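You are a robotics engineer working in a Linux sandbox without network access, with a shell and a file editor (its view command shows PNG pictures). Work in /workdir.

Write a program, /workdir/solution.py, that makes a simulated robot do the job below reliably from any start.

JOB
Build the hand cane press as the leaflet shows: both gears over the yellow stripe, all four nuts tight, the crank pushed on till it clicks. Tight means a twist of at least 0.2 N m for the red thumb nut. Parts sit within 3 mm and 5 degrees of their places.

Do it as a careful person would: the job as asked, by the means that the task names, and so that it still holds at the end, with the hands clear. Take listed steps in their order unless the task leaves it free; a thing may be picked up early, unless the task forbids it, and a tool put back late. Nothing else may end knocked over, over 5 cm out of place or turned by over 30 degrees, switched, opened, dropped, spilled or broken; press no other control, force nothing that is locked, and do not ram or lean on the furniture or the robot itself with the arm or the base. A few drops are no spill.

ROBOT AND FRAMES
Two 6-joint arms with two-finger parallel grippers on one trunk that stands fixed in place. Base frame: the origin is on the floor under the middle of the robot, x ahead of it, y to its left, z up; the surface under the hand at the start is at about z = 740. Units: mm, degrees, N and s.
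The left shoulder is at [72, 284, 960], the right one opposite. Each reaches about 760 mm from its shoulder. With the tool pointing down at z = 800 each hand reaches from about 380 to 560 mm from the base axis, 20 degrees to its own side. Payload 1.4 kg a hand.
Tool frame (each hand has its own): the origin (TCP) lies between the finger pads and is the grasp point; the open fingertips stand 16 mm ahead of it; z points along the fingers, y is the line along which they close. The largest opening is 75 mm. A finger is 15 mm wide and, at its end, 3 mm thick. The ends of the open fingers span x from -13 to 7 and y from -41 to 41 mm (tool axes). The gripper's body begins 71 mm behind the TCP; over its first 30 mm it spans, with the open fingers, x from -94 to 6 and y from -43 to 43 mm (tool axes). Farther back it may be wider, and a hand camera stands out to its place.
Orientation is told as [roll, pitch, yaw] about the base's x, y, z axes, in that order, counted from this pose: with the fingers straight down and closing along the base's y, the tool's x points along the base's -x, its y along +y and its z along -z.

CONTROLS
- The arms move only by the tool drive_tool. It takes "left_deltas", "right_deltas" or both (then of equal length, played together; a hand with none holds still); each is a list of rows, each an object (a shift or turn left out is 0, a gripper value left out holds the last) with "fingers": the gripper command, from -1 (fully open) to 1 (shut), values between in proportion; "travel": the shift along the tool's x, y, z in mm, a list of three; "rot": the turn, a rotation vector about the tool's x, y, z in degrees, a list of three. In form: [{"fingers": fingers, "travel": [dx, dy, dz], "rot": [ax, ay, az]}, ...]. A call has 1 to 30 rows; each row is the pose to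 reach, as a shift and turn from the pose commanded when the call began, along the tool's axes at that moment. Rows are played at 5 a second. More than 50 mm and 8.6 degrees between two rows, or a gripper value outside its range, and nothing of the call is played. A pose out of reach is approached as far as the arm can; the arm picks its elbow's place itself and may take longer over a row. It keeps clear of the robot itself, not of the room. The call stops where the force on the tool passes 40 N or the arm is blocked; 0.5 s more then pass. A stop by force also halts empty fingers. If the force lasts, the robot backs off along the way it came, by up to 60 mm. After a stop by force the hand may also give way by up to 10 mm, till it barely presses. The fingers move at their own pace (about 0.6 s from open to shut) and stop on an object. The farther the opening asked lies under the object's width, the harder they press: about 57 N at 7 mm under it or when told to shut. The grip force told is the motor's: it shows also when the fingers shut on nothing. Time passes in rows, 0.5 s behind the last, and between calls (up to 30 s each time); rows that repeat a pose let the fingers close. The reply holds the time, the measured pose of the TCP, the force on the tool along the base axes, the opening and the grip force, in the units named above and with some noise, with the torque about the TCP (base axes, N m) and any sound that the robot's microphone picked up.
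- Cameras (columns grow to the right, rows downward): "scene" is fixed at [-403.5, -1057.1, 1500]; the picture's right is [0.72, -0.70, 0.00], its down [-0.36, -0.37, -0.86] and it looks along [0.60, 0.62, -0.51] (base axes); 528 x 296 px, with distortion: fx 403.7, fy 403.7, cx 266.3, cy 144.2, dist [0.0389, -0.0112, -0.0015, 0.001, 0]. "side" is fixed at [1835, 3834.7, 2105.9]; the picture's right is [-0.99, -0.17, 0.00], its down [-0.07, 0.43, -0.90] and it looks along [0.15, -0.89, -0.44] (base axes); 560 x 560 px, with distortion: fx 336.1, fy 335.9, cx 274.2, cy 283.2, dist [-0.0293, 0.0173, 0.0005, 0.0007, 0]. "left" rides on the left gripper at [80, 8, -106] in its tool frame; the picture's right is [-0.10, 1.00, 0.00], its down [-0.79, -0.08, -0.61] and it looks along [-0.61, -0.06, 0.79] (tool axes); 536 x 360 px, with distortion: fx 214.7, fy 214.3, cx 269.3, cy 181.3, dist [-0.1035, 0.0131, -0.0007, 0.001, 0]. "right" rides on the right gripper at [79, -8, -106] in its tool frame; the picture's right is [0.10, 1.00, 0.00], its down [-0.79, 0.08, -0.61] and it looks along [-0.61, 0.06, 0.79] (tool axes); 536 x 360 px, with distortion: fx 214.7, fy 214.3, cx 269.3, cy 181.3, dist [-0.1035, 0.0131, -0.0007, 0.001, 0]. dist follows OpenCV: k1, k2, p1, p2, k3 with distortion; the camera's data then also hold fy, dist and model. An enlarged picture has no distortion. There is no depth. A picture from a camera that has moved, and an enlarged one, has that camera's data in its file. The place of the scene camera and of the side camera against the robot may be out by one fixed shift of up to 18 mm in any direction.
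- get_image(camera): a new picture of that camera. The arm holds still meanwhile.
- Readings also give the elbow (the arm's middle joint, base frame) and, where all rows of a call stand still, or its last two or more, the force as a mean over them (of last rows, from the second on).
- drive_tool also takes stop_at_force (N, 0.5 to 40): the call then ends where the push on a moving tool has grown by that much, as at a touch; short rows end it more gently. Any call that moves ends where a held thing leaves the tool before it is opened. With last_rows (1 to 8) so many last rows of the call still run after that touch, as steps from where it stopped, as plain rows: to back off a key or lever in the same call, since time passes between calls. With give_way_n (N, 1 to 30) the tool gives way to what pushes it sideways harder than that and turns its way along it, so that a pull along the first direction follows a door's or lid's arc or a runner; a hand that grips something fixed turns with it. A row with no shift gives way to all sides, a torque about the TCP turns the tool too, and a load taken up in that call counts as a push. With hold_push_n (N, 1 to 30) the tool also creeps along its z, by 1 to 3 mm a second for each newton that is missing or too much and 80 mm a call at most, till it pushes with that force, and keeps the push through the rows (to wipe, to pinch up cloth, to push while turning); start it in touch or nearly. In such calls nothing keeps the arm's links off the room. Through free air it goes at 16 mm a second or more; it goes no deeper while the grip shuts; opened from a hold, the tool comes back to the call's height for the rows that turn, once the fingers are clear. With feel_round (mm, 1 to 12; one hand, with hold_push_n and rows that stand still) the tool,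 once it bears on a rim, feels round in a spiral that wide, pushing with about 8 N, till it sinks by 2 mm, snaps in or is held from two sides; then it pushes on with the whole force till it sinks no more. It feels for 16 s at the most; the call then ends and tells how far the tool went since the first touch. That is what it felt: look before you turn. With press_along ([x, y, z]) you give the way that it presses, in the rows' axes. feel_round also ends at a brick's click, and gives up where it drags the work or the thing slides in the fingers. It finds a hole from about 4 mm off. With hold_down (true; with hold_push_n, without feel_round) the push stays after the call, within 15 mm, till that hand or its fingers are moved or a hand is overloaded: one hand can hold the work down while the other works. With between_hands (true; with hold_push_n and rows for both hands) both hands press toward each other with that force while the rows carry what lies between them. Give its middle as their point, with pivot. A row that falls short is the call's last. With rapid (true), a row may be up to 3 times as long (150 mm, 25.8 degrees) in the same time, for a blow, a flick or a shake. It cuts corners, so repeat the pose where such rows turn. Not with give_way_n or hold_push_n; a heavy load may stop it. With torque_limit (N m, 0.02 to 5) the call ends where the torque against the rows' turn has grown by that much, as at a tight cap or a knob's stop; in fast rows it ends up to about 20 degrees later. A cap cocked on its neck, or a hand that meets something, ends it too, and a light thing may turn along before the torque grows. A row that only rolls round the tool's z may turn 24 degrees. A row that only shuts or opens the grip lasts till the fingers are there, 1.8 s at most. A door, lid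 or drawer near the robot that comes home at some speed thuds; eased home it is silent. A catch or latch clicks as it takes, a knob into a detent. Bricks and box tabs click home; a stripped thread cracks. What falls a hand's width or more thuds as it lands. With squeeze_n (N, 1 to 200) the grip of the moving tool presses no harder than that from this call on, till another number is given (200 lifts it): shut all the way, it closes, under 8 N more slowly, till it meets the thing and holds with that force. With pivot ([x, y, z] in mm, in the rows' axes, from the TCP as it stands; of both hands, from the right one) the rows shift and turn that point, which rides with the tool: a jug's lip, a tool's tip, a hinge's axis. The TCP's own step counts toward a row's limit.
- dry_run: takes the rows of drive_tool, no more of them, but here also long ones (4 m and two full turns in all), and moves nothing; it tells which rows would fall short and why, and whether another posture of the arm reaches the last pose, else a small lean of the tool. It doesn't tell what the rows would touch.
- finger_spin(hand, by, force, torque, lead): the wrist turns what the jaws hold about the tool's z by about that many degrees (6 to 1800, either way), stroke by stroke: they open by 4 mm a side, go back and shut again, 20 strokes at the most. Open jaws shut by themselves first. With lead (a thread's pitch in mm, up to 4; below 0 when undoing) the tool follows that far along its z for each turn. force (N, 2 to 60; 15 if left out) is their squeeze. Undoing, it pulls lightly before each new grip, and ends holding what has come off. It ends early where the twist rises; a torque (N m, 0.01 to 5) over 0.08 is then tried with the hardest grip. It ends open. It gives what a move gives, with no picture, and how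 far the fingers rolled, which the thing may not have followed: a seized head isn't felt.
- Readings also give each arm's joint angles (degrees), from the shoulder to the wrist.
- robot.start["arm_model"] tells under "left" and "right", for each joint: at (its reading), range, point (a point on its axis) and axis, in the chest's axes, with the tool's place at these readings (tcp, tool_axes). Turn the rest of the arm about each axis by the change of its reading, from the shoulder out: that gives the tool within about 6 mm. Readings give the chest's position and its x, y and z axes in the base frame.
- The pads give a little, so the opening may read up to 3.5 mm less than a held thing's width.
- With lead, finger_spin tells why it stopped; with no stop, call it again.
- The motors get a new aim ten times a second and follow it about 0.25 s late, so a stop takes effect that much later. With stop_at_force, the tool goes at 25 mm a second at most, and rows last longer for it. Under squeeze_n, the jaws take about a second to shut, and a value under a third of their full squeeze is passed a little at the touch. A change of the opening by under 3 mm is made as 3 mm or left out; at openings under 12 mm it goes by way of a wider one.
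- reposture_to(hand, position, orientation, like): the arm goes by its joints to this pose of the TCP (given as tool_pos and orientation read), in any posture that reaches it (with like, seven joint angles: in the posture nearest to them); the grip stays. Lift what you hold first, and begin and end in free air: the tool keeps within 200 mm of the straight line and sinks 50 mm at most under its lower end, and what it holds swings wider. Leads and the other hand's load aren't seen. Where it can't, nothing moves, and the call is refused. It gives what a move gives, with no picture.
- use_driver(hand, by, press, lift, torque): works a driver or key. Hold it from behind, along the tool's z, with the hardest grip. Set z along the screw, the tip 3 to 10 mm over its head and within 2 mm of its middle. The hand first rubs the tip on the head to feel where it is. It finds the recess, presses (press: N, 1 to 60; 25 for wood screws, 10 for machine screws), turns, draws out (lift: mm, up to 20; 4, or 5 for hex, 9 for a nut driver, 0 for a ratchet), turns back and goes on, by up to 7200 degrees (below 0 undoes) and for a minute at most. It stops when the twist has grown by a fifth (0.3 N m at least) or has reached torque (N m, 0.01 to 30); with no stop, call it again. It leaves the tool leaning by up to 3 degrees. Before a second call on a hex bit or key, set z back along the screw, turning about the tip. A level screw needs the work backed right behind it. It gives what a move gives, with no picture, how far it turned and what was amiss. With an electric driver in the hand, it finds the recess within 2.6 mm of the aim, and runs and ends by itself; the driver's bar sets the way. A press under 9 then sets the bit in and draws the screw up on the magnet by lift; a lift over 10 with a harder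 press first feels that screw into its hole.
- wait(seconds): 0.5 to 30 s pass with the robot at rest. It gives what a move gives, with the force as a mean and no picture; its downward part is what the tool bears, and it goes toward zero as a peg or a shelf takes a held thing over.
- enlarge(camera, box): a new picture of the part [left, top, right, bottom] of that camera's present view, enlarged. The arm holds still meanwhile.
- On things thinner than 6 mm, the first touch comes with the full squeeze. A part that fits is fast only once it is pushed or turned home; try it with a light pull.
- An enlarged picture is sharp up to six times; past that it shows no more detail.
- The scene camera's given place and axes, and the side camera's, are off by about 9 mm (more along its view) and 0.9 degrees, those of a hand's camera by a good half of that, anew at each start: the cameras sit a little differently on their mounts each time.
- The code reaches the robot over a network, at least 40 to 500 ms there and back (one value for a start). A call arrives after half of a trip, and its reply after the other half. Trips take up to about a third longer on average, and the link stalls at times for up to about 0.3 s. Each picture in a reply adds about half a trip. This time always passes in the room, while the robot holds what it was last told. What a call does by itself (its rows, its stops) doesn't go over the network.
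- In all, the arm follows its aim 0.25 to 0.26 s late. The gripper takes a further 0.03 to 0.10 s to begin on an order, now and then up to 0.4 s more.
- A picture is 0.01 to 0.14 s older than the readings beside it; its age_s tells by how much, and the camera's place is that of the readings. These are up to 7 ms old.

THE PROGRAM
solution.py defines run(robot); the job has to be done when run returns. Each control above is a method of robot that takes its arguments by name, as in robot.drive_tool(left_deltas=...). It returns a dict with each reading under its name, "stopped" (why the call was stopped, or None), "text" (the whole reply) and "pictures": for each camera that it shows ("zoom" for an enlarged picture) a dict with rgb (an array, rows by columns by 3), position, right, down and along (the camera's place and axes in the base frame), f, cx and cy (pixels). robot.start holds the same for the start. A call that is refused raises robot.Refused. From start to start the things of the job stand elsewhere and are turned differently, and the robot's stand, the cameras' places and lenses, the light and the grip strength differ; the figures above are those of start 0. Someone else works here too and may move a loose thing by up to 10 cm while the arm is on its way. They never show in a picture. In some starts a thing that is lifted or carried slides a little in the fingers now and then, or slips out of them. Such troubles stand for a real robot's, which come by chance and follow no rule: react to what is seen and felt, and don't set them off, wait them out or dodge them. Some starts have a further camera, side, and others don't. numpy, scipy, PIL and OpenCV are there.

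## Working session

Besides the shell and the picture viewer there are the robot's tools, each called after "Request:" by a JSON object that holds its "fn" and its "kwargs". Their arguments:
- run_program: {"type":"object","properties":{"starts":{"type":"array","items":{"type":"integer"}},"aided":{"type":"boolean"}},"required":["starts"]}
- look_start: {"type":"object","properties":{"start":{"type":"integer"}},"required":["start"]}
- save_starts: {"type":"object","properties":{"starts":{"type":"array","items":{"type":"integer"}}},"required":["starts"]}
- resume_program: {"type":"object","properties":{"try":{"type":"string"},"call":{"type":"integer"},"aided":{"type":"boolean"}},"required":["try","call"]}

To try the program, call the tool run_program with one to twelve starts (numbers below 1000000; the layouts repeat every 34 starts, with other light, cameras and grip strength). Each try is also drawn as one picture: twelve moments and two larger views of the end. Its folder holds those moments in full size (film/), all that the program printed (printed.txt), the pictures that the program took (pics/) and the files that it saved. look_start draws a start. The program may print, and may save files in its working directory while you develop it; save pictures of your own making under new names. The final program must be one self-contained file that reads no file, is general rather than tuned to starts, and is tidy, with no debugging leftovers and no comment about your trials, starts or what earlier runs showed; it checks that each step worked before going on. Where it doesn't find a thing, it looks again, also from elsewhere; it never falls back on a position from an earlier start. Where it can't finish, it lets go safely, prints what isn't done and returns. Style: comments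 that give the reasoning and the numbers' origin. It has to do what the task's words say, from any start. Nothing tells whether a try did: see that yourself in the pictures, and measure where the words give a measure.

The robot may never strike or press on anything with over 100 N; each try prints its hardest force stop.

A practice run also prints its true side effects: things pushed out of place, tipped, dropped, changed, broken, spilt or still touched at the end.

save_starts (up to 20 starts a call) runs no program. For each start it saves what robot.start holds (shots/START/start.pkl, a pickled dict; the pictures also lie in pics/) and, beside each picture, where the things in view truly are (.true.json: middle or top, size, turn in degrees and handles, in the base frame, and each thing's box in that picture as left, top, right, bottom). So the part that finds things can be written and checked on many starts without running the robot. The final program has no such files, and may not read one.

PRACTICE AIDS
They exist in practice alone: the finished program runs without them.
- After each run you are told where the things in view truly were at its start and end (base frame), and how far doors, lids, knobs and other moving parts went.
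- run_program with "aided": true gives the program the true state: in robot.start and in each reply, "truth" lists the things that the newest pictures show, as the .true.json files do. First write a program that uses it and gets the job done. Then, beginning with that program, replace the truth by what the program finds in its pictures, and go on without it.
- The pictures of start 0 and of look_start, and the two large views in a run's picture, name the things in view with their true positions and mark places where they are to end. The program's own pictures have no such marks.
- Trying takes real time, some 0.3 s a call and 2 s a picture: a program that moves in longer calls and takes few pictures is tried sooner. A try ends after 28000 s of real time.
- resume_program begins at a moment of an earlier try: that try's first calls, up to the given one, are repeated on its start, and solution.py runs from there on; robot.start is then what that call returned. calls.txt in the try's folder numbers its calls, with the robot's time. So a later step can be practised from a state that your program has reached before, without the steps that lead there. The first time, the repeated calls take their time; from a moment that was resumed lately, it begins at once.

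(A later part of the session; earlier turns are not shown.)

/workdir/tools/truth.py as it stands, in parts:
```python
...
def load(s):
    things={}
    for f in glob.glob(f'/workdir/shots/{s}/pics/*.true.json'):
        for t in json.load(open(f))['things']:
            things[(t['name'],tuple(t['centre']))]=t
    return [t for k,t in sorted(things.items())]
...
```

View /workdir/runs/006_start1/leafR.png

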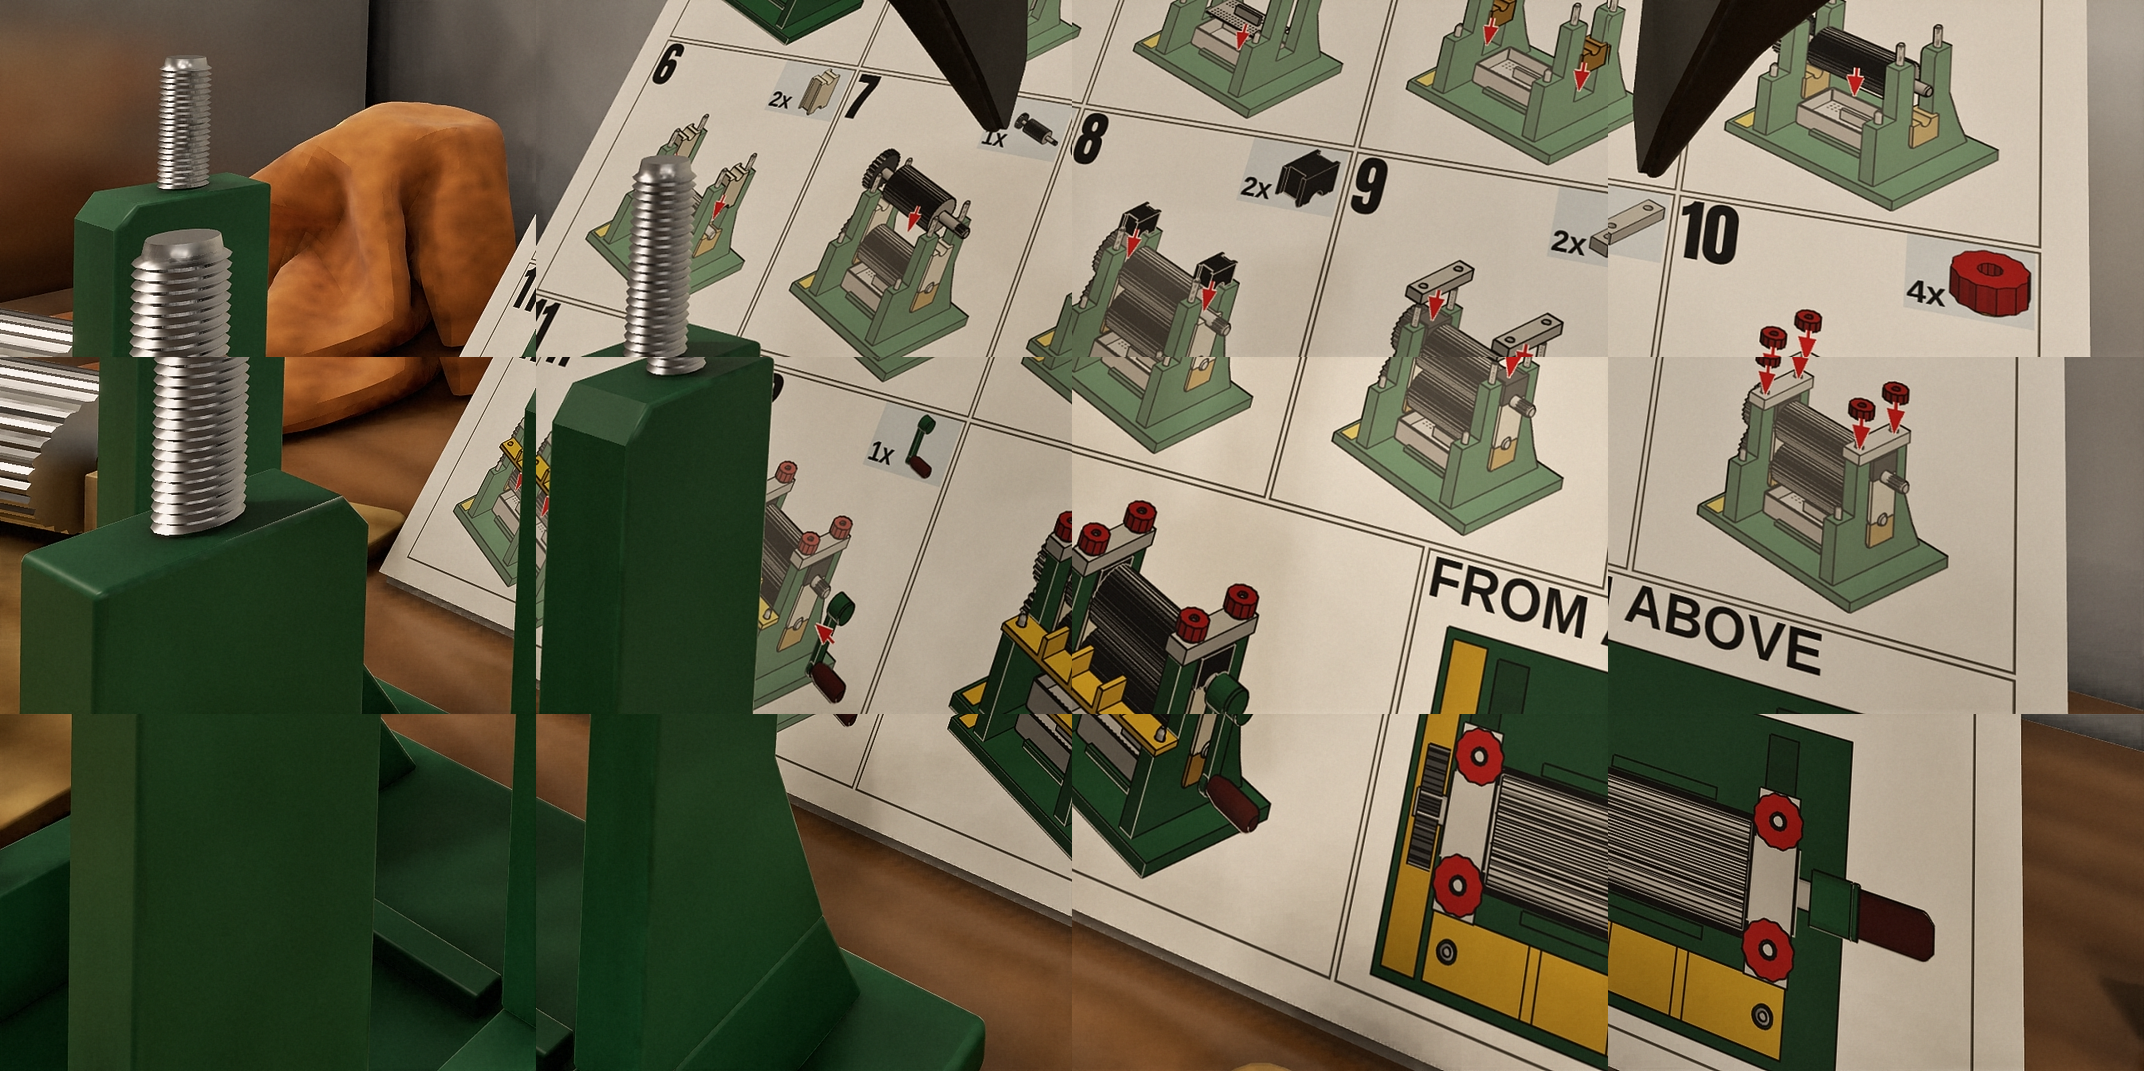

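View /workdir/runs/006_start1/partsR.png

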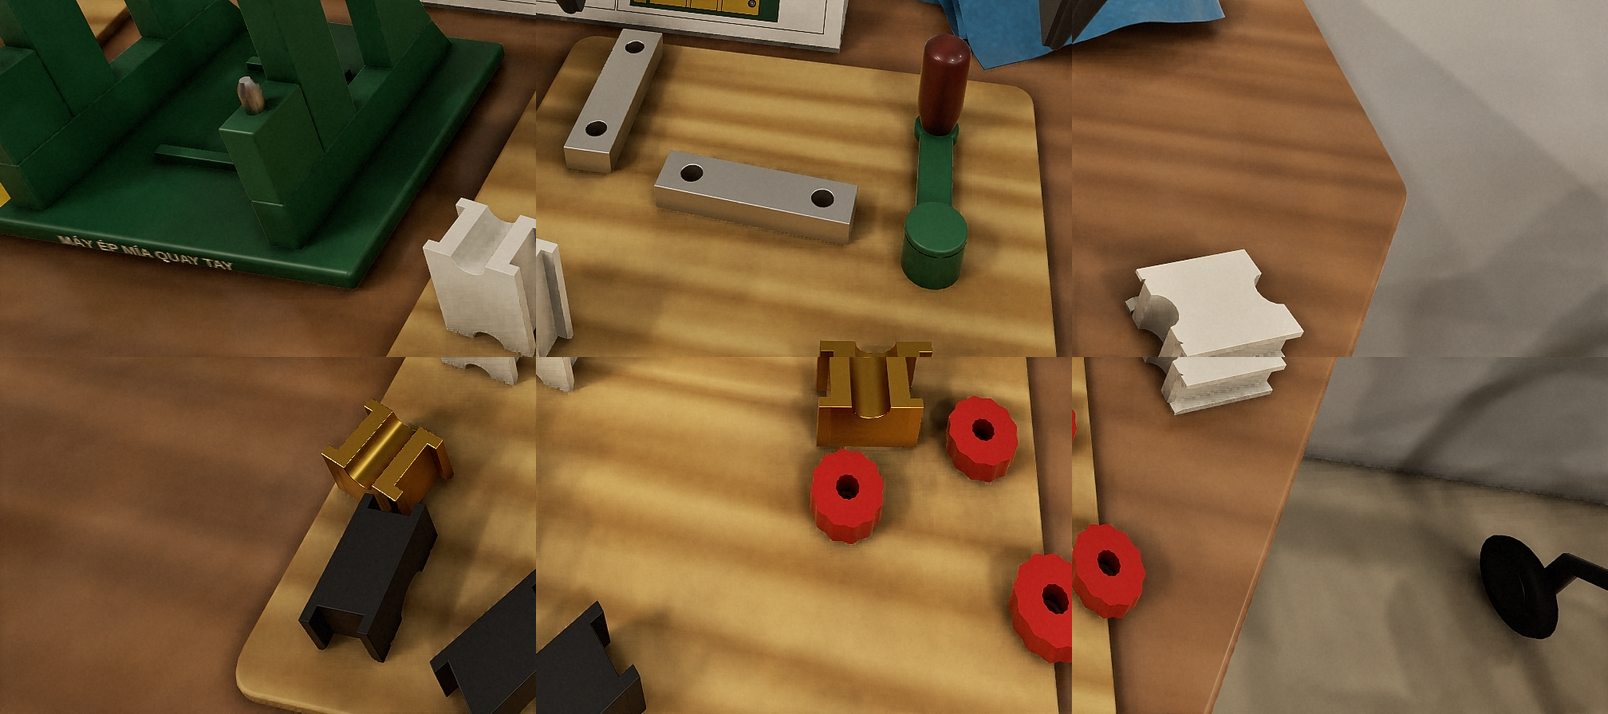

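View /workdir/runs/006_start1/partsL.png

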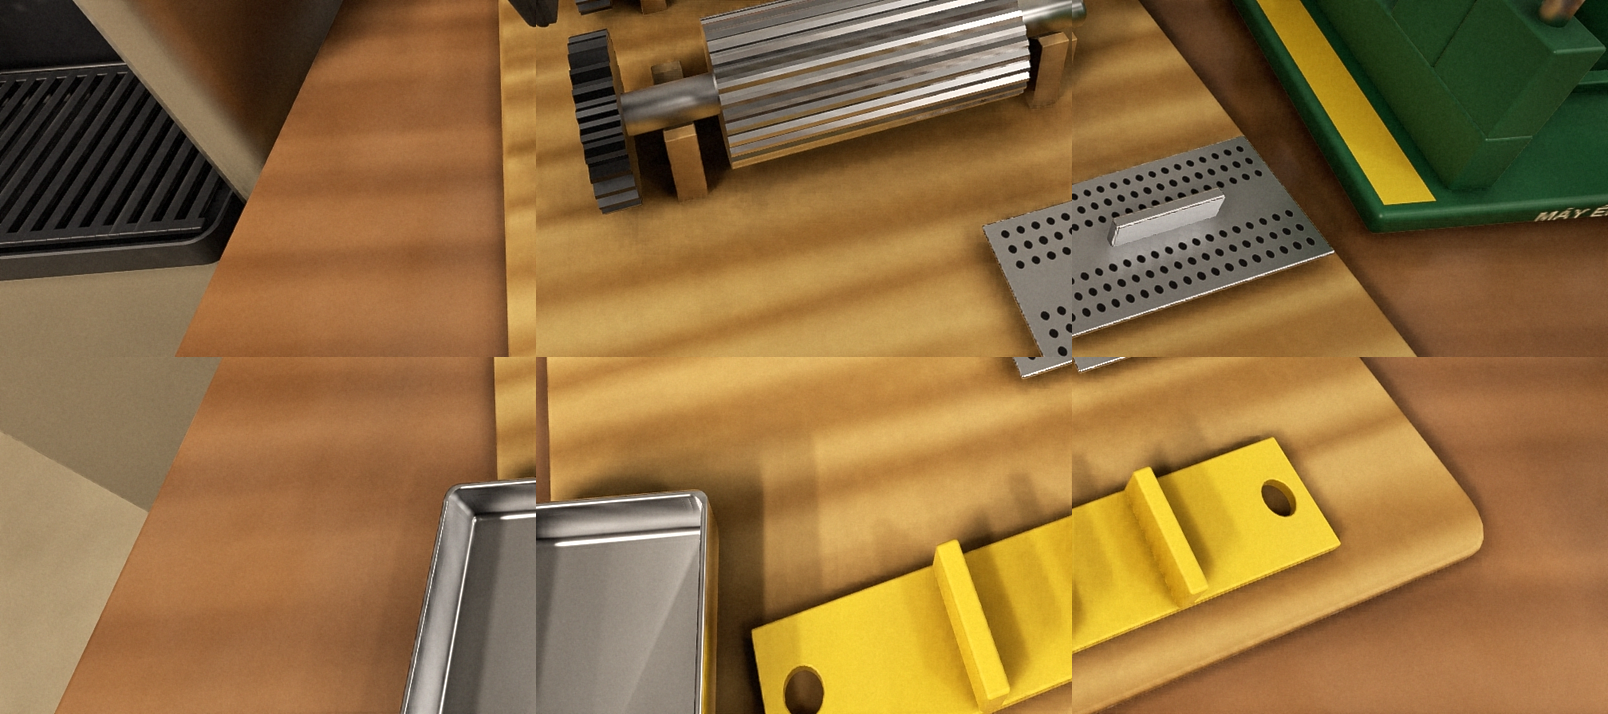

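```bash
mkdir -p /workdir/src /workdir/exp; cd /workdir; cat > exp/base.py <<'E'
import numpy as np, cv2, pickle, time
from scipy.spatial.transform import Rotation as Rot
np.set_printoptions(precision=2,suppress=True,linewidth=200)
R0=np.diag([-1.,1,-1])
def pose(p=(0,0,0),R=None):
    T=np.eye(4); T[:3,3]=p
    if R is not None: T[:3,:3]=R
    return T
def rot(ax,deg): return Rot.from_euler(ax,deg,degrees=True).as_matrix()
def inv(T):
    R=T[:3,:3].T; return pose(-R@T[:3,3],R)
def ori2R(o): return Rot.from_euler('xyz',o,degrees=True).as_matrix()@R0
def R2ori(R): return Rot.from_matrix(R@R0).as_euler('xyz',degrees=True)
def P(p,o): return pose(p,ori2R(o))
def rv(R): return Rot.from_matrix(R).as_rotvec(degrees=True)
SIDE={'left':1,'right':-1}
TOOL=np.array([[0,0,1.],[0,1,0],[-1,0,0]])
def fk(h,q):
    # canonical joints: yaw(+z), shoulder, elbow(90), wrist pitch, wrist yaw(-z, 0 straight), roll
    T=pose([60,300*SIDE[h],960],rot('z',q[0]))@pose([20,0,0],rot('y',q[1]))@pose([0,0,264],rot('y',q[2]-90))@pose([245,0,60],rot('y',q[3]))@pose([74,0,0],rot('z',-q[4]))@pose([166.3,0,0],rot('x',q[5]))@pose([0,0,-44.1],TOOL)
    return T
def ik(h,T):
    R=T[:3,:3]; W=T[:3,3]-166.3*R[:,2]-44.1*R[:,0]-[60,300*SIDE[h],960]
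    q1=np.degrees(np.arctan2(W[1],W[0])); Rp=rot('z',-q1)@R; z=Rp[:,2]
    q5=-np.degrees(np.arcsin(np.clip(z[1],-1,1))); ph=np.arctan2(-z[2],z[0])
    r=np.hypot(W[0],W[1])-20-74*np.cos(ph); hh=W[2]+74*np.sin(ph)
    L1,L2=264,np.hypot(245,60); d=np.hypot(r,hh)
    c=(d*d-L1*L1-L2*L2)/(2*L1*L2)
    if abs(c)>1: return None
    e=np.arccos(c); q2=np.degrees(np.arctan2(r,hh)-np.arctan2(L2*np.sin(e),L1+L2*np.cos(e)))
    q3=np.degrees(e+np.arctan2(60,245)); q4=np.degrees(ph)-q2-(q3-90)
    M=(rot('y',np.degrees(ph))@rot('z',-q5)).T@Rp@TOOL.T
    q6=np.degrees(np.arctan2(M[2,1],M[1,1]))
    return np.array([q1,q2,q3,q4,q5,q6])
def ok(q): return q is not None and abs(q[3])<87 and abs(q[4])<86 and abs(q[5])<116 and q[2]>20
def canon(h,a):
    a=np.array(a)[[0,1,3,4,5,6]]; a[4]-=90
    if h=='left': a[[0,4,5]]*=-1
    return a
def readT(r,h): return P(r[h+'_tool_pos'],r[h+'_orientation'])
def interp(A,B,mm=40,deg=7):
    d=B[:3,3]-A[:3,3]; w=rv(A[:3,:3].T@B[:3,:3])
    n=int(max(1,np.ceil(np.linalg.norm(d)/mm),np.ceil(np.linalg.norm(w)/deg)))
    return [pose(A[:3,3]+d*k/n,A[:3,:3]@Rot.from_rotvec(w*k/n,degrees=True).as_matrix()) for k in range(1,n+1)]
class Arm:
    def __init__(s,robot,h):
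        s.robot=robot;s.h=h;s.r=robot.start;s.cmd=readT(s.r,h);s.log=[]
    def T(s): return readT(s.r,s.h)
    def q(s): return canon(s.h,s.r[s.h+'_joint angles'])
    def note(s,tag): s.log.append((tag,s.cmd.copy(),{k:v for k,v in s.r.items() if k not in('pictures','text')}))
    def repo(s,T):
        s.r=s.robot.reposture_to(hand=s.h,position=T[:3,3].tolist(),orientation=R2ori(T[:3,:3]).tolist()); s.cmd=T.copy(); s.note('repo')
    def rows(s,Ts,f=None,**kw):
        for i in range(0,len(Ts),30):
            rows=[]
            for T in Ts[i:i+30]:
                D=inv(s.cmd)@T; row={'travel':D[:3,3].tolist(),'rot':rv(D[:3,:3]).tolist()}
                if f is not None: row['fingers']=f
                rows.append(row)
            s.r=s.robot.drive_tool(**{s.h+'_deltas':rows},**kw); s.cmd=T.copy()
            if s.r['stopped']: print('STOP',s.r['stopped']); s.cmd=s.T(); s.note('stop'); return s.r
        s.note('rows'); return s.r
    def go(s,T,mm=40,deg=7,f=None,**kw): return s.rows(interp(s.cmd,T,mm,deg),f,**kw)
    def goq(s,T):
        a=ik(s.h,s.cmd);b=ik(s.h,T); n=int(np.ceil(np.abs(a-b).max()/3))+1
        return s.rows([fk(s.h,a+(b-a)*k/n) for k in range(1,n+1)])
E
cat > exp/e1.py <<'E'
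def run(robot):
    rng=np.random.default_rng(0)
    for h in('right','left'):
        A=Arm(robot,h); sg=SIDE[h]
        t=time.time()
        A.repo(P([450,sg*250,1020],[0,-30,0]))
        # single joint sweeps
        q0=ik(h,A.cmd)
        for j in range(6):
            for d in (3,2.7,2.4,2.0,1.5,1,0,-1,-2,-3,-2.5,-2,-1.5,-1,0):
                q=q0.copy(); q[j]+=d; A.go(fk(h,q))
            if h=='left' and j==2: break
        n=0
        while n<25:
            T=P([rng.uniform(330,640),sg*rng.uniform(120,400),rng.uniform(980,1060)],[rng.uniform(-20,20),rng.uniform(-60,0),rng.uniform(-70,70)])
            if not ok(ik(h,T)): continue
            n+=1; A.goq(T)
            for k in range(2):
                T2=pose(rng.normal(0,4,3))@A.cmd
                if ok(ik(h,T2)): A.go(T2)
        A.r=robot.wait(seconds=2); A.note('wait')
        A.repo(P([300,sg*400,1000],[0,-10,0]))
        print(h,time.time()-t,A.r['time'])
        pickle.dump(A.log,open(h+'.pkl','wb'))
E
cat exp/base.py exp/e1.py > solution.py
python3 - <<'E'
import sys; sys.path.insert(0,'/workdir/exp')
from base import *
for s in (0,1,5):
  d=pickle.load(open(f'/workdir/shots/{s}/start.pkl','rb'))
  for h in SIDE:
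    q=canon(h,d[h+'_joint angles']); print(q,ik(h,readT(d,h)),fk(h,q)[:3,3]-d[h+'_tool_pos'])
E
```

```text
[-51.5  32.6  59.7  87.3   0.6 -51.2] [-51.41  32.67  59.59  87.32   0.59 -51.21] [-0.73 -0.1   0.01]
[-13.3   2.4  93.9  83.4  -0.4 -13.9] [-13.27   2.4   93.91  83.38  -0.39 -13.87] [-0.09 -0.1   0.03]
[31.5  5.5 88.4 85.6 -0.6 31.1] [31.42  5.55 88.28 85.67 -0.63 31.02] [-0.3   0.19 -0.29]
[-34.6   4.8  97.9  77.4   1.  -34.3] [-34.68   4.8   97.84  77.41   1.   -34.28] [ 0.05  0.37 -0.23]
[31.3  5.1 91.5 83.1 -0.7 31.2] [31.2   5.13 91.42 83.12 -0.74 31.11] [-0.39  0.21 -0.21]
[-34.8   5.1  96.4  78.1   0.9 -34.6] [-34.91   5.06  96.33  78.12   0.88 -34.71] [ 0.15  0.5  -0.43]
```

Request:
{"fn": "run_program", "kwargs": {"starts": [1,6]}}

```text
start 1: the program ran to its end; ended at 486 s after 303 calls; force stops 0; side effects: none; picture: runs/007_start1/film.png
truly, at the start (base frame, mm): short-shafted roller middle [599.0, 307.0, 780.0], turned -110.0 degrees; hand press frame middle [613.0, 40.0, 831.0], turned -90.0 degrees; long-shafted roller middle [690.0, 313.0, 780.0], turned -113.0 degrees; juice pan middle [420.0, 380.0, 761.0], turned 0.0 degrees; pulp strainer middle [536.0, 214.0, 758.0], turned -78.0 degrees; feed plate middle [447.0, 267.0, 760.0], turned -78.0 degrees; brass bearing block middle [467.0, -116.0, 762.0], turned 163.0 degrees; white spacer block middle [530.0, -131.0, 775.0], turned -8.0 degrees; black top block middle [431.0, -130.0, 761.0], turned -90.0 degrees; clamp bridge middle [664.0, -130.0, 755.0], turned -90.0 degrees; brass bearing block middle [525.0, -271.0, 762.0], turned 9.0 degrees; white spacer block middle [570.0, -401.0, 753.0], turned 157.0 degrees; black top block middle [415.0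, -189.0, 761.0], turned 50.0 degrees; clamp bridge middle [613.0, -211.0, 755.0], turned -4.0 degrees; red thumb nut middle [407.0, -278.0, 756.0], turned -156.0 degrees; red thumb nut middle [489.0, -267.0, 756.0], turned -90.0 degrees
truly, at the end (base frame, mm): short-shafted roller middle [599.0, 307.0, 780.0], turned -110.0 degrees; hand press frame middle [613.0, 40.0, 831.0], turned -90.0 degrees; long-shafted roller middle [690.0, 313.0, 780.0], turned -113.0 degrees; juice pan middle [420.0, 380.0, 761.0], turned 0.0 degrees; pulp strainer middle [536.0, 214.0, 758.0], turned -78.0 degrees; feed plate middle [447.0, 267.0, 760.0], turned -78.0 degrees; brass bearing block middle [467.0, -116.0, 762.0], turned 163.0 degrees; white spacer block middle [530.0, -131.0, 775.0], turned -8.0 degrees; black top block middle [431.0, -130.0, 761.0], turned -90.0 degrees; clamp bridge middle [664.0, -130.0, 755.0], turned -90.0 degrees; brass bearing block middle [525.0, -271.0, 762.0], turned 9.0 degrees; white spacer block middle [570.0, -401.0, 753.0], turned 157.0 degrees; black top block middle [415.0, -189.0, 761.0], turned 50.0 degrees; clamp bridge middle [613.0, -211.0, 755.0], turned -4.0 degrees; red thumb nut middle [407.0, -278.0, 756.0], turned -156.0 degrees; red thumb nut middle [489.0, -267.0, 756.0], turned -90.0 degrees
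right 204.35071563720703 258.6
left 169.37653994560242 485.6

start 6: the program ran to its end; ended at 511 s after 303 calls; force stops 0; side effects: none; picture: runs/007_start6/film.png
truly, at the start (base frame, mm): short-shafted roller middle [599.0, 357.0, 780.0], turned -69.0 degrees; hand press frame middle [612.0, 88.0, 831.0], turned -90.0 degrees; long-shafted roller middle [690.0, 363.0, 780.0], turned -158.0 degrees; juice pan middle [428.0, 419.0, 761.0], turned 17.0 degrees; pulp strainer middle [536.0, 264.0, 758.0], turned -78.0 degrees; feed plate middle [447.0, 316.0, 760.0], turned -78.0 degrees; brass bearing block middle [474.0, -91.0, 762.0], turned -67.0 degrees; white spacer block middle [532.0, -75.0, 775.0], turned -18.0 degrees; black top block middle [414.0, -89.0, 761.0], turned 29.0 degrees; clamp bridge middle [664.0, -80.0, 755.0], turned -90.0 degrees; brass bearing block middle [534.0, -226.0, 762.0], turned 54.0 degrees; white spacer block middle [510.0, -147.0, 775.0], turned 149.0 degrees; black top block middle [431.0, -155.0, 761.0], turned -90.0 degrees; clamp bridge middle [664.0, -155.0, 755.0], turned -90.0 degrees; red thumb nut middle [413.0, -254.0, 756.0], turned 167.0 degrees; red thumb nut middle [435.0, -206.0, 756.0], turned -139.0 degrees
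truly, at the end (base frame, mm): short-shafted roller middle [599.0, 357.0, 780.0], turned -69.0 degrees; hand press frame middle [612.0, 88.0, 831.0], turned -90.0 degrees; long-shafted roller middle [690.0, 363.0, 780.0], turned -158.0 degrees; juice pan middle [428.0, 419.0, 761.0], turned 17.0 degrees; pulp strainer middle [536.0, 264.0, 758.0], turned -78.0 degrees; feed plate middle [447.0, 316.0, 760.0], turned -78.0 degrees; brass bearing block middle [474.0, -91.0, 762.0], turned -67.0 degrees; white spacer block middle [532.0, -75.0, 775.0], turned -18.0 degrees; black top block middle [414.0, -89.0, 761.0], turned 29.0 degrees; clamp bridge middle [664.0, -80.0, 755.0], turned -90.0 degrees; brass bearing block middle [534.0, -226.0, 762.0], turned 54.0 degrees; white spacer block middle [510.0, -147.0, 775.0], turned 149.0 degrees; black top block middle [431.0, -155.0, 761.0], turned -90.0 degrees; clamp bridge middle [664.0, -155.0, 755.0], turned -90.0 degrees; red thumb nut middle [413.0, -254.0, 756.0], turned 167.0 degrees; red thumb nut middle [435.0, -206.0, 756.0], turned -139.0 degrees
right 214.10521268844604 273.3
left 172.73792958259583 511.0
```

```bash
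cd /workdir; ls -la --time-style=full-iso runs/007_start1 runs/007_start6 | grep -E "pkl|solution|film.png"; cat > /tmp/a.py <<'E'
import sys; sys.path.insert(0,'/workdir/exp')
from base import *
for run in ('007_start1','007_start6'):
  L=pickle.load(open(f'/workdir/runs/{run}/right.pkl','rb')); h='right'
  print(run)
  for j in range(6):
    print('j',j,np.array([ik(h,readT(r,h))[j]-ik(h,c)[j] for t,c,r in L[1+15*j:16+15*j]]))
L=pickle.load(open(f'/workdir/runs/007_start1/right.pkl','rb'))
pq=ik(h,L[90][1])
for t,c,r in L[91:121]:
    q=ik(h,c); print(q.round(0),'dq',(q-pq).round(1),'err',ik(h,readT(r,h))-q,(readT(r,h)-c)[:3,3].round(1),r[h+'_contact_force']); pq=q
print(L[-3][2][h+'_joint angles'],L[-2][2][h+'_joint angles'])
E
python3 /tmp/a.py
```

```text
-rw-r--r-- 1 agent agent 1482636 1970-01-01 00:00:00.000000000 +0000 film.png
-rw-r--r-- 1 agent agent  146903 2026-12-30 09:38:10.344838937 +0000 left.pkl
-rw-r--r-- 1 agent agent  199612 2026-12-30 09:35:20.965476229 +0000 right.pkl
-rw-r--r-- 1 agent agent    4537 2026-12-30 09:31:55.880427065 +0000 solution.py
-rw-r--r-- 1 agent agent 1516643 1970-01-01 00:00:00.000000000 +0000 film.png
-rw-r--r-- 1 agent agent  151700 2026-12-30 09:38:24.746875049 +0000 left.pkl
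-rw-r--r-- 1 agent agent  206125 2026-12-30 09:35:32.005210436 +0000 right.pkl
-rw-r--r-- 1 agent agent    4537 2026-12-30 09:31:57.335781721 +0000 solution.py
007_start1
j 0 [-0.11  0.07  0.16  0.38  0.22  0.33  0.28  0.25  0.1   0.27 -0.01 -0.06 -0.32 -0.27 -0.22]
j 1 [-0.24  0.15  0.43  0.66  0.74  0.95  0.58  0.6   0.78  1.01  0.14 -0.29 -0.78 -0.9  -0.71]
j 2 [ 0.    0.3   0.55  1.02  0.28  0.85  0.51  0.78  0.78  0.57  0.07 -0.39 -0.63 -0.03  0.03]
j 3 [-0.75 -0.26 -0.01  0.29  0.23  0.42  0.67  0.65  0.83  0.7   0.21 -0.2  -0.51 -0.79 -0.39]
j 4 [-0.61 -0.14  0.05  0.06  0.35  0.61  0.27  0.42  0.75  0.81  0.26 -0.3  -0.34 -0.64 -0.41]
j 5 [-0.43 -0.2   0.02  0.43  0.48  0.79  0.69  0.43  0.59  0.42 -0.06 -0.23 -0.44 -0.36 -0.36]
007_start6
j 0 [-0.41 -0.18 -0.04  0.24  0.22  0.11  0.1   0.16  0.36  0.23 -0.1  -0.44 -0.27 -0.43 -0.41]
j 1 [-0.26  0.03  0.34  0.63  0.75  1.08  0.76  0.95  1.01  0.9   0.4  -0.06 -0.46 -0.63 -0.44]
j 2 [-0.85 -0.39 -0.07  0.33  0.28  0.41  0.16  0.89  0.78  0.47 -0.   -0.51 -0.25 -0.17  0.11]
j 3 [-0.46 -0.06  0.05  0.42  0.53  0.64  0.5   0.75  0.73  0.73  0.09 -0.3  -0.64 -0.32 -0.72]
j 4 [-0.46 -0.1   0.08  0.27  0.48  0.25  0.69  0.4   0.51  0.46  0.02 -0.06 -0.16 -0.39 -0.57]
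j 5 [-0.4  -0.13  0.09  0.28  0.64  0.44  0.69  0.41  0.48  0.52  0.14 -0.36 -0.53 -0.31 -0.71]
[ 19.  36.  58.  65.   8. -39.] dq [ 10.4  27.3 -30.3  11.9   4.  -45.8] err [-0.06 -0.65  0.33 -0.28 -0.44  0.51] [-0.7  0.8  3.2] [-7.7, -3.6, -3.5]
[ 19.  38.  55.  66.   8. -38.] dq [ 0.2  1.8 -2.3  0.5  0.1  0.2] err [-0.14 -0.78  0.81 -0.58 -0.44  0.33] [-0.8  0.1  2.1] [-10.5, -5.0, -6.2]
[ 19.  36.  58.  65.   8. -39.] dq [-0.1 -1.7  2.8 -1.1 -0.  -0.1] err [-0.07  0.87 -0.21  0.14 -0.47  0.43] [-0.   1.  -6.4] [7.0, 1.9, 2.7]
[16. 11. 93. 55. 13. -4.] dq [ -2.6 -25.3  34.7  -9.5   5.3  34.3] err [ 0.51  0.75 -0.53  0.59 -0.26 -0.29] [-0.6  3.8 -2.4] [6.3, 3.4, 2.9]
[16. 12. 93. 55. 13. -4.] dq [-0.1  0.8 -0.3 -0.5 -0.  -0.1] err [ 0.59  0.01 -0.08  0.49 -0.17 -0.21] [-2.3  3.6 -0.1] [-2.1, -1.0, -0.4]
[16. 11. 94. 55. 13. -4.] dq [-0.1 -0.9  0.9 -0.  -0.  -0.1] err [ 0.56  0.67 -0.21  0.4  -0.17 -0.06] [-1.2  3.8 -3.4] [4.7, 2.2, 2.0]
[ 9. 31. 65. 56.  8. 31.] dq [ -7.4  20.  -28.9   1.1  -5.1  35.3] err [ 0.1  -0.99  1.09 -0.17  0.27 -0.9 ] [-3.8 -1.1  1.9] [-6.8, -1.4, -3.1]
[ 9. 30. 65. 56.  8. 31.] dq [-0.  -0.6  0.2  0.4 -0.  -0. ] err [ 0.12 -0.46  0.96 -0.63  0.37 -0.81] [-1.2 -0.8 -0.9] [-4.1, 0.0, -2.8]
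[ 8. 32. 61. 58.  8. 30.] dq [-0.8  1.7 -4.1  2.2 -0.4 -0.7] err [ 0.12 -0.86  0.83 -0.78  0.45 -0.21] [-0.2 -0.4  3.4] [-8.4, -1.8, -3.9]
[  3.  14.  91.  32. -26. -11.] dq [ -5.2 -18.1  30.6 -26.1 -33.9 -41.3] err [ 0.28  0.8  -0.51  0.49  0.58  0.41] [ 0.8  1.  -4.2] [4.6, 1.2, 0.1]
[  3.  16.  89.  33. -25. -11.] dq [ 0.7  1.6 -2.3  0.5  0.5  0.6] err [-0.13 -0.51  0.42  0.19  0.09 -0.15] [-2.2 -1.5  0.7] [-8.2, -0.2, -3.0]
[  3.  15.  90.  33. -25. -11.] dq [ 0.  -1.1  0.8  0.3  0.   0. ] err [-0.14  0.4  -0.22 -0.21  0.17 -0.12] [ 2.3 -1.5 -1.4] [4.0, -0.1, 0.5]
[33. 17. 82. 70. 46. 86.] dq [29.9  2.6 -8.2 37.3 71.7 96.8] err [-0.27 -0.62  0.65 -0.44 -0.77 -0.63] [-1.6 -0.9 -0.2] [-5.2, -7.1, -5.1]
[33. 16. 81. 71. 46. 86.] dq [-0.5 -0.9 -0.4  0.8 -0.1 -0.7] err [-0.08  0.28  0.77 -0.55 -0.73 -0.06] [-0.9  1.1 -6.4] [1.2, 0.2, -1.9]
[33. 16. 82. 71. 46. 86.] dq [ 0.3 -0.1  0.4  0.1  0.1  0.5] err [-0.21  0.31  0.48 -0.45 -0.8  -0.46] [-0.4  0.5 -5.4] [2.0, 0.0, -0.9]
[-15.  -1. 101.  59. -16. -69.] dq [ -48.6  -17.4   18.9  -12.3  -62.8 -155. ] err [ 0.28  0.75 -0.52  0.22  0.43  0.57] [ 1.4  0.2 -1.7] [3.7, 0.2, 1.0]
[-16.  -0.  98.  60. -17. -69.] dq [-0.3  1.1 -2.8  1.7 -0.1 -0.2] err [ 0.16 -0.34  0.17 -0.21  0.43  0.48] [-0.5 -0.   1.1] [-4.5, 2.6, -3.5]
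[-16.  -1.  98.  62. -17. -70.] dq [-0.8 -0.8 -0.1  1.1 -0.3 -0.8] err [ 0.13  0.31  0.42 -0.54  0.36  0.44] [ 0.6 -0.4 -3.5] [-0.9, 1.0, -1.1]
[ -2.  51.  24.  82. -29. -32.] dq [ 14.3  51.5 -73.5  20.  -12.2  37.4] err [-0.1  -1.24  1.63 -0.78  0.73 -0.27] [-0.9 -3.   2.6] [-9.3, 0.4, -3.8]
[ -2.  47.  30.  79. -29. -32.] dq [ 0.3 -3.4  5.9 -2.6  0.1  0.3] err [-0.17  1.3  -0.24  0.51  0.59 -0.4 ] [  0.3  -3.3 -10.8] [10.9, -1.7, 4.1]
[-14.  -4. 113.  37. -52. -39.] dq [-12.2 -50.9  82.7 -41.6 -23.1  -7.2] err [ 0.47  0.31  0.23 -0.25  0.87  0.81] [-0.   1.2 -4. ] [4.4, -0.9, 2.4]
[-14.  -6. 115.  37. -52. -40.] dq [-0.1 -1.9  2.3 -0.2 -0.1 -0.2] err [ 0.24  0.25  0.07 -0.02  0.69  0.47] [ 0.   0.1 -2.8] [5.3, -2.0, 2.7]
[-14.  -6. 115.  37. -52. -40.] dq [-0.   0.1 -0.3  0.2 -0.  -0.1] err [ 0.29  0.08  0.58 -0.41  0.81  0.66] [-0.8  0.4 -4.5] [1.5, 0.1, 0.2]
[16. 11. 81. 77. -1.  8.] dq [ 30.7  16.9 -34.4  39.2  51.6  47.5] err [-0.3  -0.72  0.82 -0.63 -0.5  -0.63] [-0.7 -1.   0.3] [-7.2, -2.5, -5.3]
[17. 12. 79. 78. -1.  8.] dq [ 0.2  0.6 -2.   1.4  0.   0.2] err [-0.09 -0.8   1.05 -0.89 -0.56 -0.52] [-0.9  0.5 -0.2] [-4.3, -1.6, -3.2]
[17. 13. 77. 79. -0.  9.] dq [ 0.7  0.6 -2.1  1.4  0.1  0.7] err [-0.14 -0.67  1.04 -0.92 -0.56 -0.48] [-0.4  0.3 -0.8] [-5.9, -3.3, -6.2]
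[ -2.  15.  76.  56. -21. -49.] dq [-19.4   2.8  -0.1 -23.4 -20.8 -57.3] err [ 0.33 -0.23  0.13  0.47  0.78  0.61] [-2.8  0.6 -0.4] [-6.9, 1.3, -5.1]
[ -2.  16.  76.  56. -21. -48.] dq [ 0.2  0.3  0.  -0.3  0.1  0.2] err [ 0.22 -0.41  0.14  0.42  0.75  0.47] [-2.8 -0.2  1. ] [-2.4, 0.2, -0.9]
[ -2.  14.  80.  54. -21. -49.] dq [-0.1 -1.9  3.2 -1.2 -0.1 -0.1] err [ 0.33  1.33 -0.67  0.37  0.83  0.53] [ 2.3  0.3 -6.6] [6.3, 0.2, 2.7]
[-8.  4. 96. 72. -4. 44.] dq [-6.6 -9.7 15.9 18.1 17.6 92.3] err [ 0.39  0.43 -0.42 -0.34 -0.12 -0.47] [ 3.1  1.6 -0.1] [5.5, 0.7, 3.4]
[3.7, -3.8, 0.0, 109.7, 48.7, 116.8, 39.9] [3.7, -3.8, 0.0, 109.6, 48.7, 116.8, 39.9]
```

```bash
cd /workdir; cat >> exp/base.py <<'E'
def camT(p): return pose(p['position'],np.array([p['right'],p['down'],p['along']]).T)
def project(p,X):
    Xc=(np.atleast_2d(X)-p['position'])@np.array([p['right'],p['down'],p['along']]).T
    x=Xc[:,:2]/Xc[:,2:]
    if 'dist' in p:
        k1,k2,p1,p2,k3=p['dist']; r2=(x**2).sum(1,keepdims=True); x=x*(1+k1*r2+k2*r2**2)
    return x*p['f']+[p['cx'],p['cy']]
def aimpose(h,X,dist,az,el,roll=0,off=20):
    # tool pose whose camera stands dist from X, at azimuth az/elevation el; X lies off degrees above the picture's middle
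    d=np.array([np.cos(np.radians(el))*np.cos(np.radians(az)),np.cos(np.radians(el))*np.sin(np.radians(az)),-np.sin(np.radians(el))])
    R=rot('z',az)@rot('y',-(90-el-37.6+off))@R0
    R=Rot.from_rotvec(d*roll,degrees=True).as_matrix()@R
    return pose(np.array(X)-dist*d-R@[80,8*SIDE[h],-106],R)
class Shots:
    def __init__(s,robot): s.robot=robot; s.L=[]
    def wide(s,A,tag=''):
        r=s.robot.get_image(camera=A.h); p=r['pictures'][A.h]; s.w=p
        s.L.append(dict(tag=tag,h=A.h,pic=p,r={k:v for k,v in A.r.items() if k not in('pictures','text')})); return p
    def zoom(s,A,X,rad,tag=''):
        u=project(s.w,X)[0]; dd=np.linalg.norm(np.array(X)-s.w['position']); hh=max(30,rad/dd*215); w=hh*1.49
        hh=min(hh,179);w=min(w,267)
        cx=np.clip(u[0],w,536-w);cy=np.clip(u[1],hh,360-hh)
        r=s.robot.enlarge(camera=A.h,box=[int(cx-w),int(cy-hh),int(cx+w),int(cy+hh)]); p=r['pictures']['zoom']
        s.L.append(dict(tag=tag,h=A.h,pic=p,r={k:v for k,v in A.r.items() if k not in('pictures','text')})); return p
    def save(s,n='shots.pkl'): pickle.dump(s.L,open(n,'wb'))
E
cat > exp/e2.py <<'E'
def run(robot):
    tr=robot.start['truth']; print(type(tr), len(tr))
    F=np.array([t for t in tr if 'frame' in t['name']][0]['centre'])
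    S=Shots(robot); rng=np.random.default_rng(1)
    for h in('right','left'):
        A=Arm(robot,h); sg=SIDE[h]
        A.repo(P([400,sg*250,1020],[0,-30,0]))
        poses=[]
        while len(poses)<14:
            az=-sg*rng.uniform(-15,85); el=rng.uniform(15,70)
            T=aimpose(h,F,rng.uniform(230,380),az,el,rng.uniform(-30,30))
            if not ok(ik(h,T)): continue
            d=T[:3,3]-F
            if T[2,3]<900 or (max(abs(d[0]),abs(d[1]))<150 and T[2,3]<985) or T[0,3]<250: continue
            poses.append((az,T))
        poses.sort(key=lambda a:a[0])
        for az,T in poses:
            up=A.cmd.copy(); 
            A.goq(T); S.wide(A,'w'); S.zoom(A,F,135,'frame'); S.zoom(A,F+[0,58,50],55,'top');S.zoom(A,F+[0,-58,50],55,'top'); S.zoom(A,F+[-30,0,-55],75,'low')
        # settle tests
        base=P([520,sg*200,1000],[0,-40,0]); A.goq(base)
        D=np.array([.3,.8,.65,.6,.55,.55])
        for name in ('none','ff','d2','d4','d4b'):
            E=[]
            for k in range(8):
                q0=ik(h,A.T()); T=pose(rng.normal(0,4,3))@base; q=ik(h,T)
                if name=='none': qs=[q]
                if name=='ff': qs=[q+D*np.sign(q-q0)]
                if name=='d2': qs=[q+D*a for a in(2.5,-2.2,1.9,-1.6,1.3,-1,.7,0)]
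                if name=='d4': qs=[q+D*a for a in(1.8,1.8,-1.4,-1.4,1.1,1.1,-.8,-.8,0)]
                if name=='d4b': qs=[q+D*a for a in(1.5,1.5,-1,-1,0)]
                A.rows([fk(h,x) for x in qs]); E.append(np.r_[(A.T()-T)[:3,3],ik(h,A.T())-q])
            print(h,name,np.mean(E,0),np.std(E,0))
        A.repo(P([300,sg*400,1000],[0,-10,0]))
    S.save()
E
cat exp/base.py exp/e2.py > solution.py
```

```text
(no output)
```

Request:
{"fn": "run_program", "kwargs": {"starts": [1,11], "aided": true}}

```text
start 1: the program crashed; ended at 81 s after 103 calls; force stops 0; side effects: none; picture: runs/008_start1/film.png
truly, at the start (base frame, mm): short-shafted roller middle [599.0, 307.0, 780.0], turned -110.0 degrees; hand press frame middle [613.0, 40.0, 831.0], turned -90.0 degrees; long-shafted roller middle [690.0, 313.0, 780.0], turned -113.0 degrees; juice pan middle [420.0, 380.0, 761.0], turned 0.0 degrees; pulp strainer middle [536.0, 214.0, 758.0], turned -78.0 degrees; feed plate middle [447.0, 267.0, 760.0], turned -78.0 degrees; brass bearing block middle [467.0, -116.0, 762.0], turned 163.0 degrees; white spacer block middle [530.0, -131.0, 775.0], turned -8.0 degrees; black top block middle [431.0, -130.0, 761.0], turned -90.0 degrees; clamp bridge middle [664.0, -130.0, 755.0], turned -90.0 degrees; brass bearing block middle [525.0, -271.0, 762.0], turned 9.0 degrees; white spacer block middle [570.0, -401.0, 753.0], turned 157.0 degrees; black top block middle [415.0, -189.0, 761.0], turned 50.0 degrees; clamp bridge middle [613.0, -211.0, 755.0], turned -4.0 degrees; red thumb nut middle [407.0, -278.0, 756.0], turned -156.0 degrees; red thumb nut middle [489.0, -267.0, 756.0], turned -90.0 degrees
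truly, at the end (base frame, mm): short-shafted roller middle [599.0, 307.0, 780.0], turned -110.0 degrees; hand press frame middle [613.0, 40.0, 831.0], turned -90.0 degrees; long-shafted roller middle [690.0, 313.0, 780.0], turned -113.0 degrees; juice pan middle [420.0, 380.0, 761.0], turned 0.0 degrees; pulp strainer middle [536.0, 214.0, 758.0], turned -78.0 degrees; feed plate middle [447.0, 267.0, 760.0], turned -78.0 degrees; brass bearing block middle [467.0, -116.0, 762.0], turned 163.0 degrees; white spacer block middle [530.0, -131.0, 775.0], turned -8.0 degrees; black top block middle [431.0, -130.0, 761.0], turned -90.0 degrees; clamp bridge middle [664.0, -130.0, 755.0], turned -90.0 degrees; brass bearing block middle [525.0, -271.0, 762.0], turned 9.0 degrees; white spacer block middle [570.0, -401.0, 753.0], turned 157.0 degrees; black top block middle [415.0, -189.0, 761.0], turned 50.0 degrees; clamp bridge middle [613.0, -211.0, 755.0], turned -4.0 degrees; red thumb nut middle [407.0, -278.0, 756.0], turned -156.0 degrees; red thumb nut middle [489.0, -267.0, 756.0], turned -90.0 degrees
<class 'list'> 16
right none [-1.9  -0.17 -2.18 -0.08 -0.26  0.73 -0.26 -0.36 -0.09] [2.07 0.74 3.69 0.17 0.49 0.4  0.3  0.29 0.3 ]
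right ff [-1.11  0.04 -3.39  0.02  0.03  0.58 -0.28 -0.05  0.05] [1.2  0.92 1.63 0.13 0.32 0.36 0.35 0.3  0.26]
Traceback (most recent call last):
  File "solution.py", line 123, in run
    A.rows([fk(h,x) for x in qs]); E.append(np.r_[(A.T()-T)[:3,3],ik(h,A.T())-q])
    ~~~~~~^^^^^^^^^^^^^^^^^^^^^^^
  File "solution.py", line 60, in rows
    s.r=s.robot.drive_tool(**{s.h+'_deltas':rows},**kw); s.cmd=T.copy()
        ~~~~~~~~~~~~~~~~~~^^^^^^^^^^^^^^^^^^^^^^^^^^^^^
Refused: row 2 steps farther than a row can; nothing moved

start 11: the program crashed; ended at 81 s after 103 calls; force stops 0; side effects: none; picture: runs/008_start11/film.png
truly, at the start (base frame, mm): short-shafted roller middle [499.0, 457.0, 780.0], turned -112.0 degrees; hand press frame middle [497.0, 181.0, 831.0], turned -89.0 degrees; long-shafted roller middle [590.0, 463.0, 780.0], turned -114.0 degrees; juice pan middle [342.0, 529.0, 761.0], turned -177.0 degrees; pulp strainer middle [436.0, 364.0, 758.0], turned -78.0 degrees; feed plate middle [327.0, 424.0, 760.0], turned -170.0 degrees; brass bearing block middle [395.0, 28.0, 762.0], turned 38.0 degrees; white spacer block middle [481.0, 20.0, 775.0], turned -90.0 degrees; black top block middle [320.0, 51.0, 761.0], turned 171.0 degrees; clamp bridge middle [564.0, 20.0, 755.0], turned -90.0 degrees; brass bearing block middle [485.0, -186.0, 762.0], turned -87.0 degrees; white spacer block middle [548.0, -18.0, 775.0], turned -90.0 degrees; black top block middle [342.0, -34.0, 761.0], turned -134.0 degrees; clamp bridge middle [564.0, -55.0, 755.0], turned -90.0 degrees; red thumb nut middle [310.0, -121.0, 756.0], turned 156.0 degrees; red thumb nut middle [389.0, -117.0, 756.0], turned -90.0 degrees
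truly, at the end (base frame, mm): short-shafted roller middle [499.0, 457.0, 780.0], turned -112.0 degrees; hand press frame middle [497.0, 181.0, 831.0], turned -89.0 degrees; long-shafted roller middle [590.0, 463.0, 780.0], turned -114.0 degrees; juice pan middle [342.0, 529.0, 761.0], turned -177.0 degrees; pulp strainer middle [436.0, 364.0, 758.0], turned -78.0 degrees; feed plate middle [327.0, 424.0, 760.0], turned -170.0 degrees; brass bearing block middle [395.0, 28.0, 762.0], turned 38.0 degrees; white spacer block middle [481.0, 20.0, 775.0], turned -90.0 degrees; black top block middle [320.0, 51.0, 761.0], turned 171.0 degrees; clamp bridge middle [564.0, 20.0, 755.0], turned -90.0 degrees; brass bearing block middle [485.0, -186.0, 762.0], turned -87.0 degrees; white spacer block middle [548.0, -18.0, 775.0], turned -90.0 degrees; black top block middle [342.0, -34.0, 761.0], turned -134.0 degrees; clamp bridge middle [564.0, -55.0, 755.0], turned -90.0 degrees; red thumb nut middle [310.0, -121.0, 756.0], turned 156.0 degrees; red thumb nut middle [389.0, -117.0, 756.0], turned -90.0 degrees
<class 'list'> 16
right none [ 0.24  0.84 -0.7   0.12  0.22 -0.2   0.14  0.1   0.1 ] [2.58 2.14 3.94 0.32 0.75 0.79 0.46 0.25 0.31]
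right ff [ 0.18  0.72 -0.34  0.06  0.12 -0.11  0.05 -0.05  0.04] [1.09 1.39 2.01 0.12 0.35 0.29 0.16 0.34 0.28]
Traceback (most recent call last):
  File "solution.py", line 123, in run
    A.rows([fk(h,x) for x in qs]); E.append(np.r_[(A.T()-T)[:3,3],ik(h,A.T())-q])
    ~~~~~~^^^^^^^^^^^^^^^^^^^^^^^
  File "solution.py", line 60, in rows
    s.r=s.robot.drive_tool(**{s.h+'_deltas':rows},**kw); s.cmd=T.copy()
        ~~~~~~~~~~~~~~~~~~^^^^^^^^^^^^^^^^^^^^^^^^^^^^^
Refused: row 2 steps farther than a row can; nothing moved
```

```bash
cd /workdir; python3 - <<'E'
s=open('exp/e2.py').read()
s=s.replace("        # settle tests\n","        S.save()\n")
s=s.replace("D=np.array([.3,.8,.65,.6,.55,.55])","D=np.array([.3,.8,-.65,-.6,.55,.55])")
s=s.replace("qs=[q+D*np.sign(q-q0)]","qs=[q+abs(D)*np.sign(q-q0)]")
s=s.replace("('none','ff','d2','d4','d4b')","('d2','d4','d4b') if h=='right' else ('d2',)")
open('exp/e2.py','w').write(s)
E
cat exp/base.py exp/e2.py > solution.py
```

```text
(no output)
```

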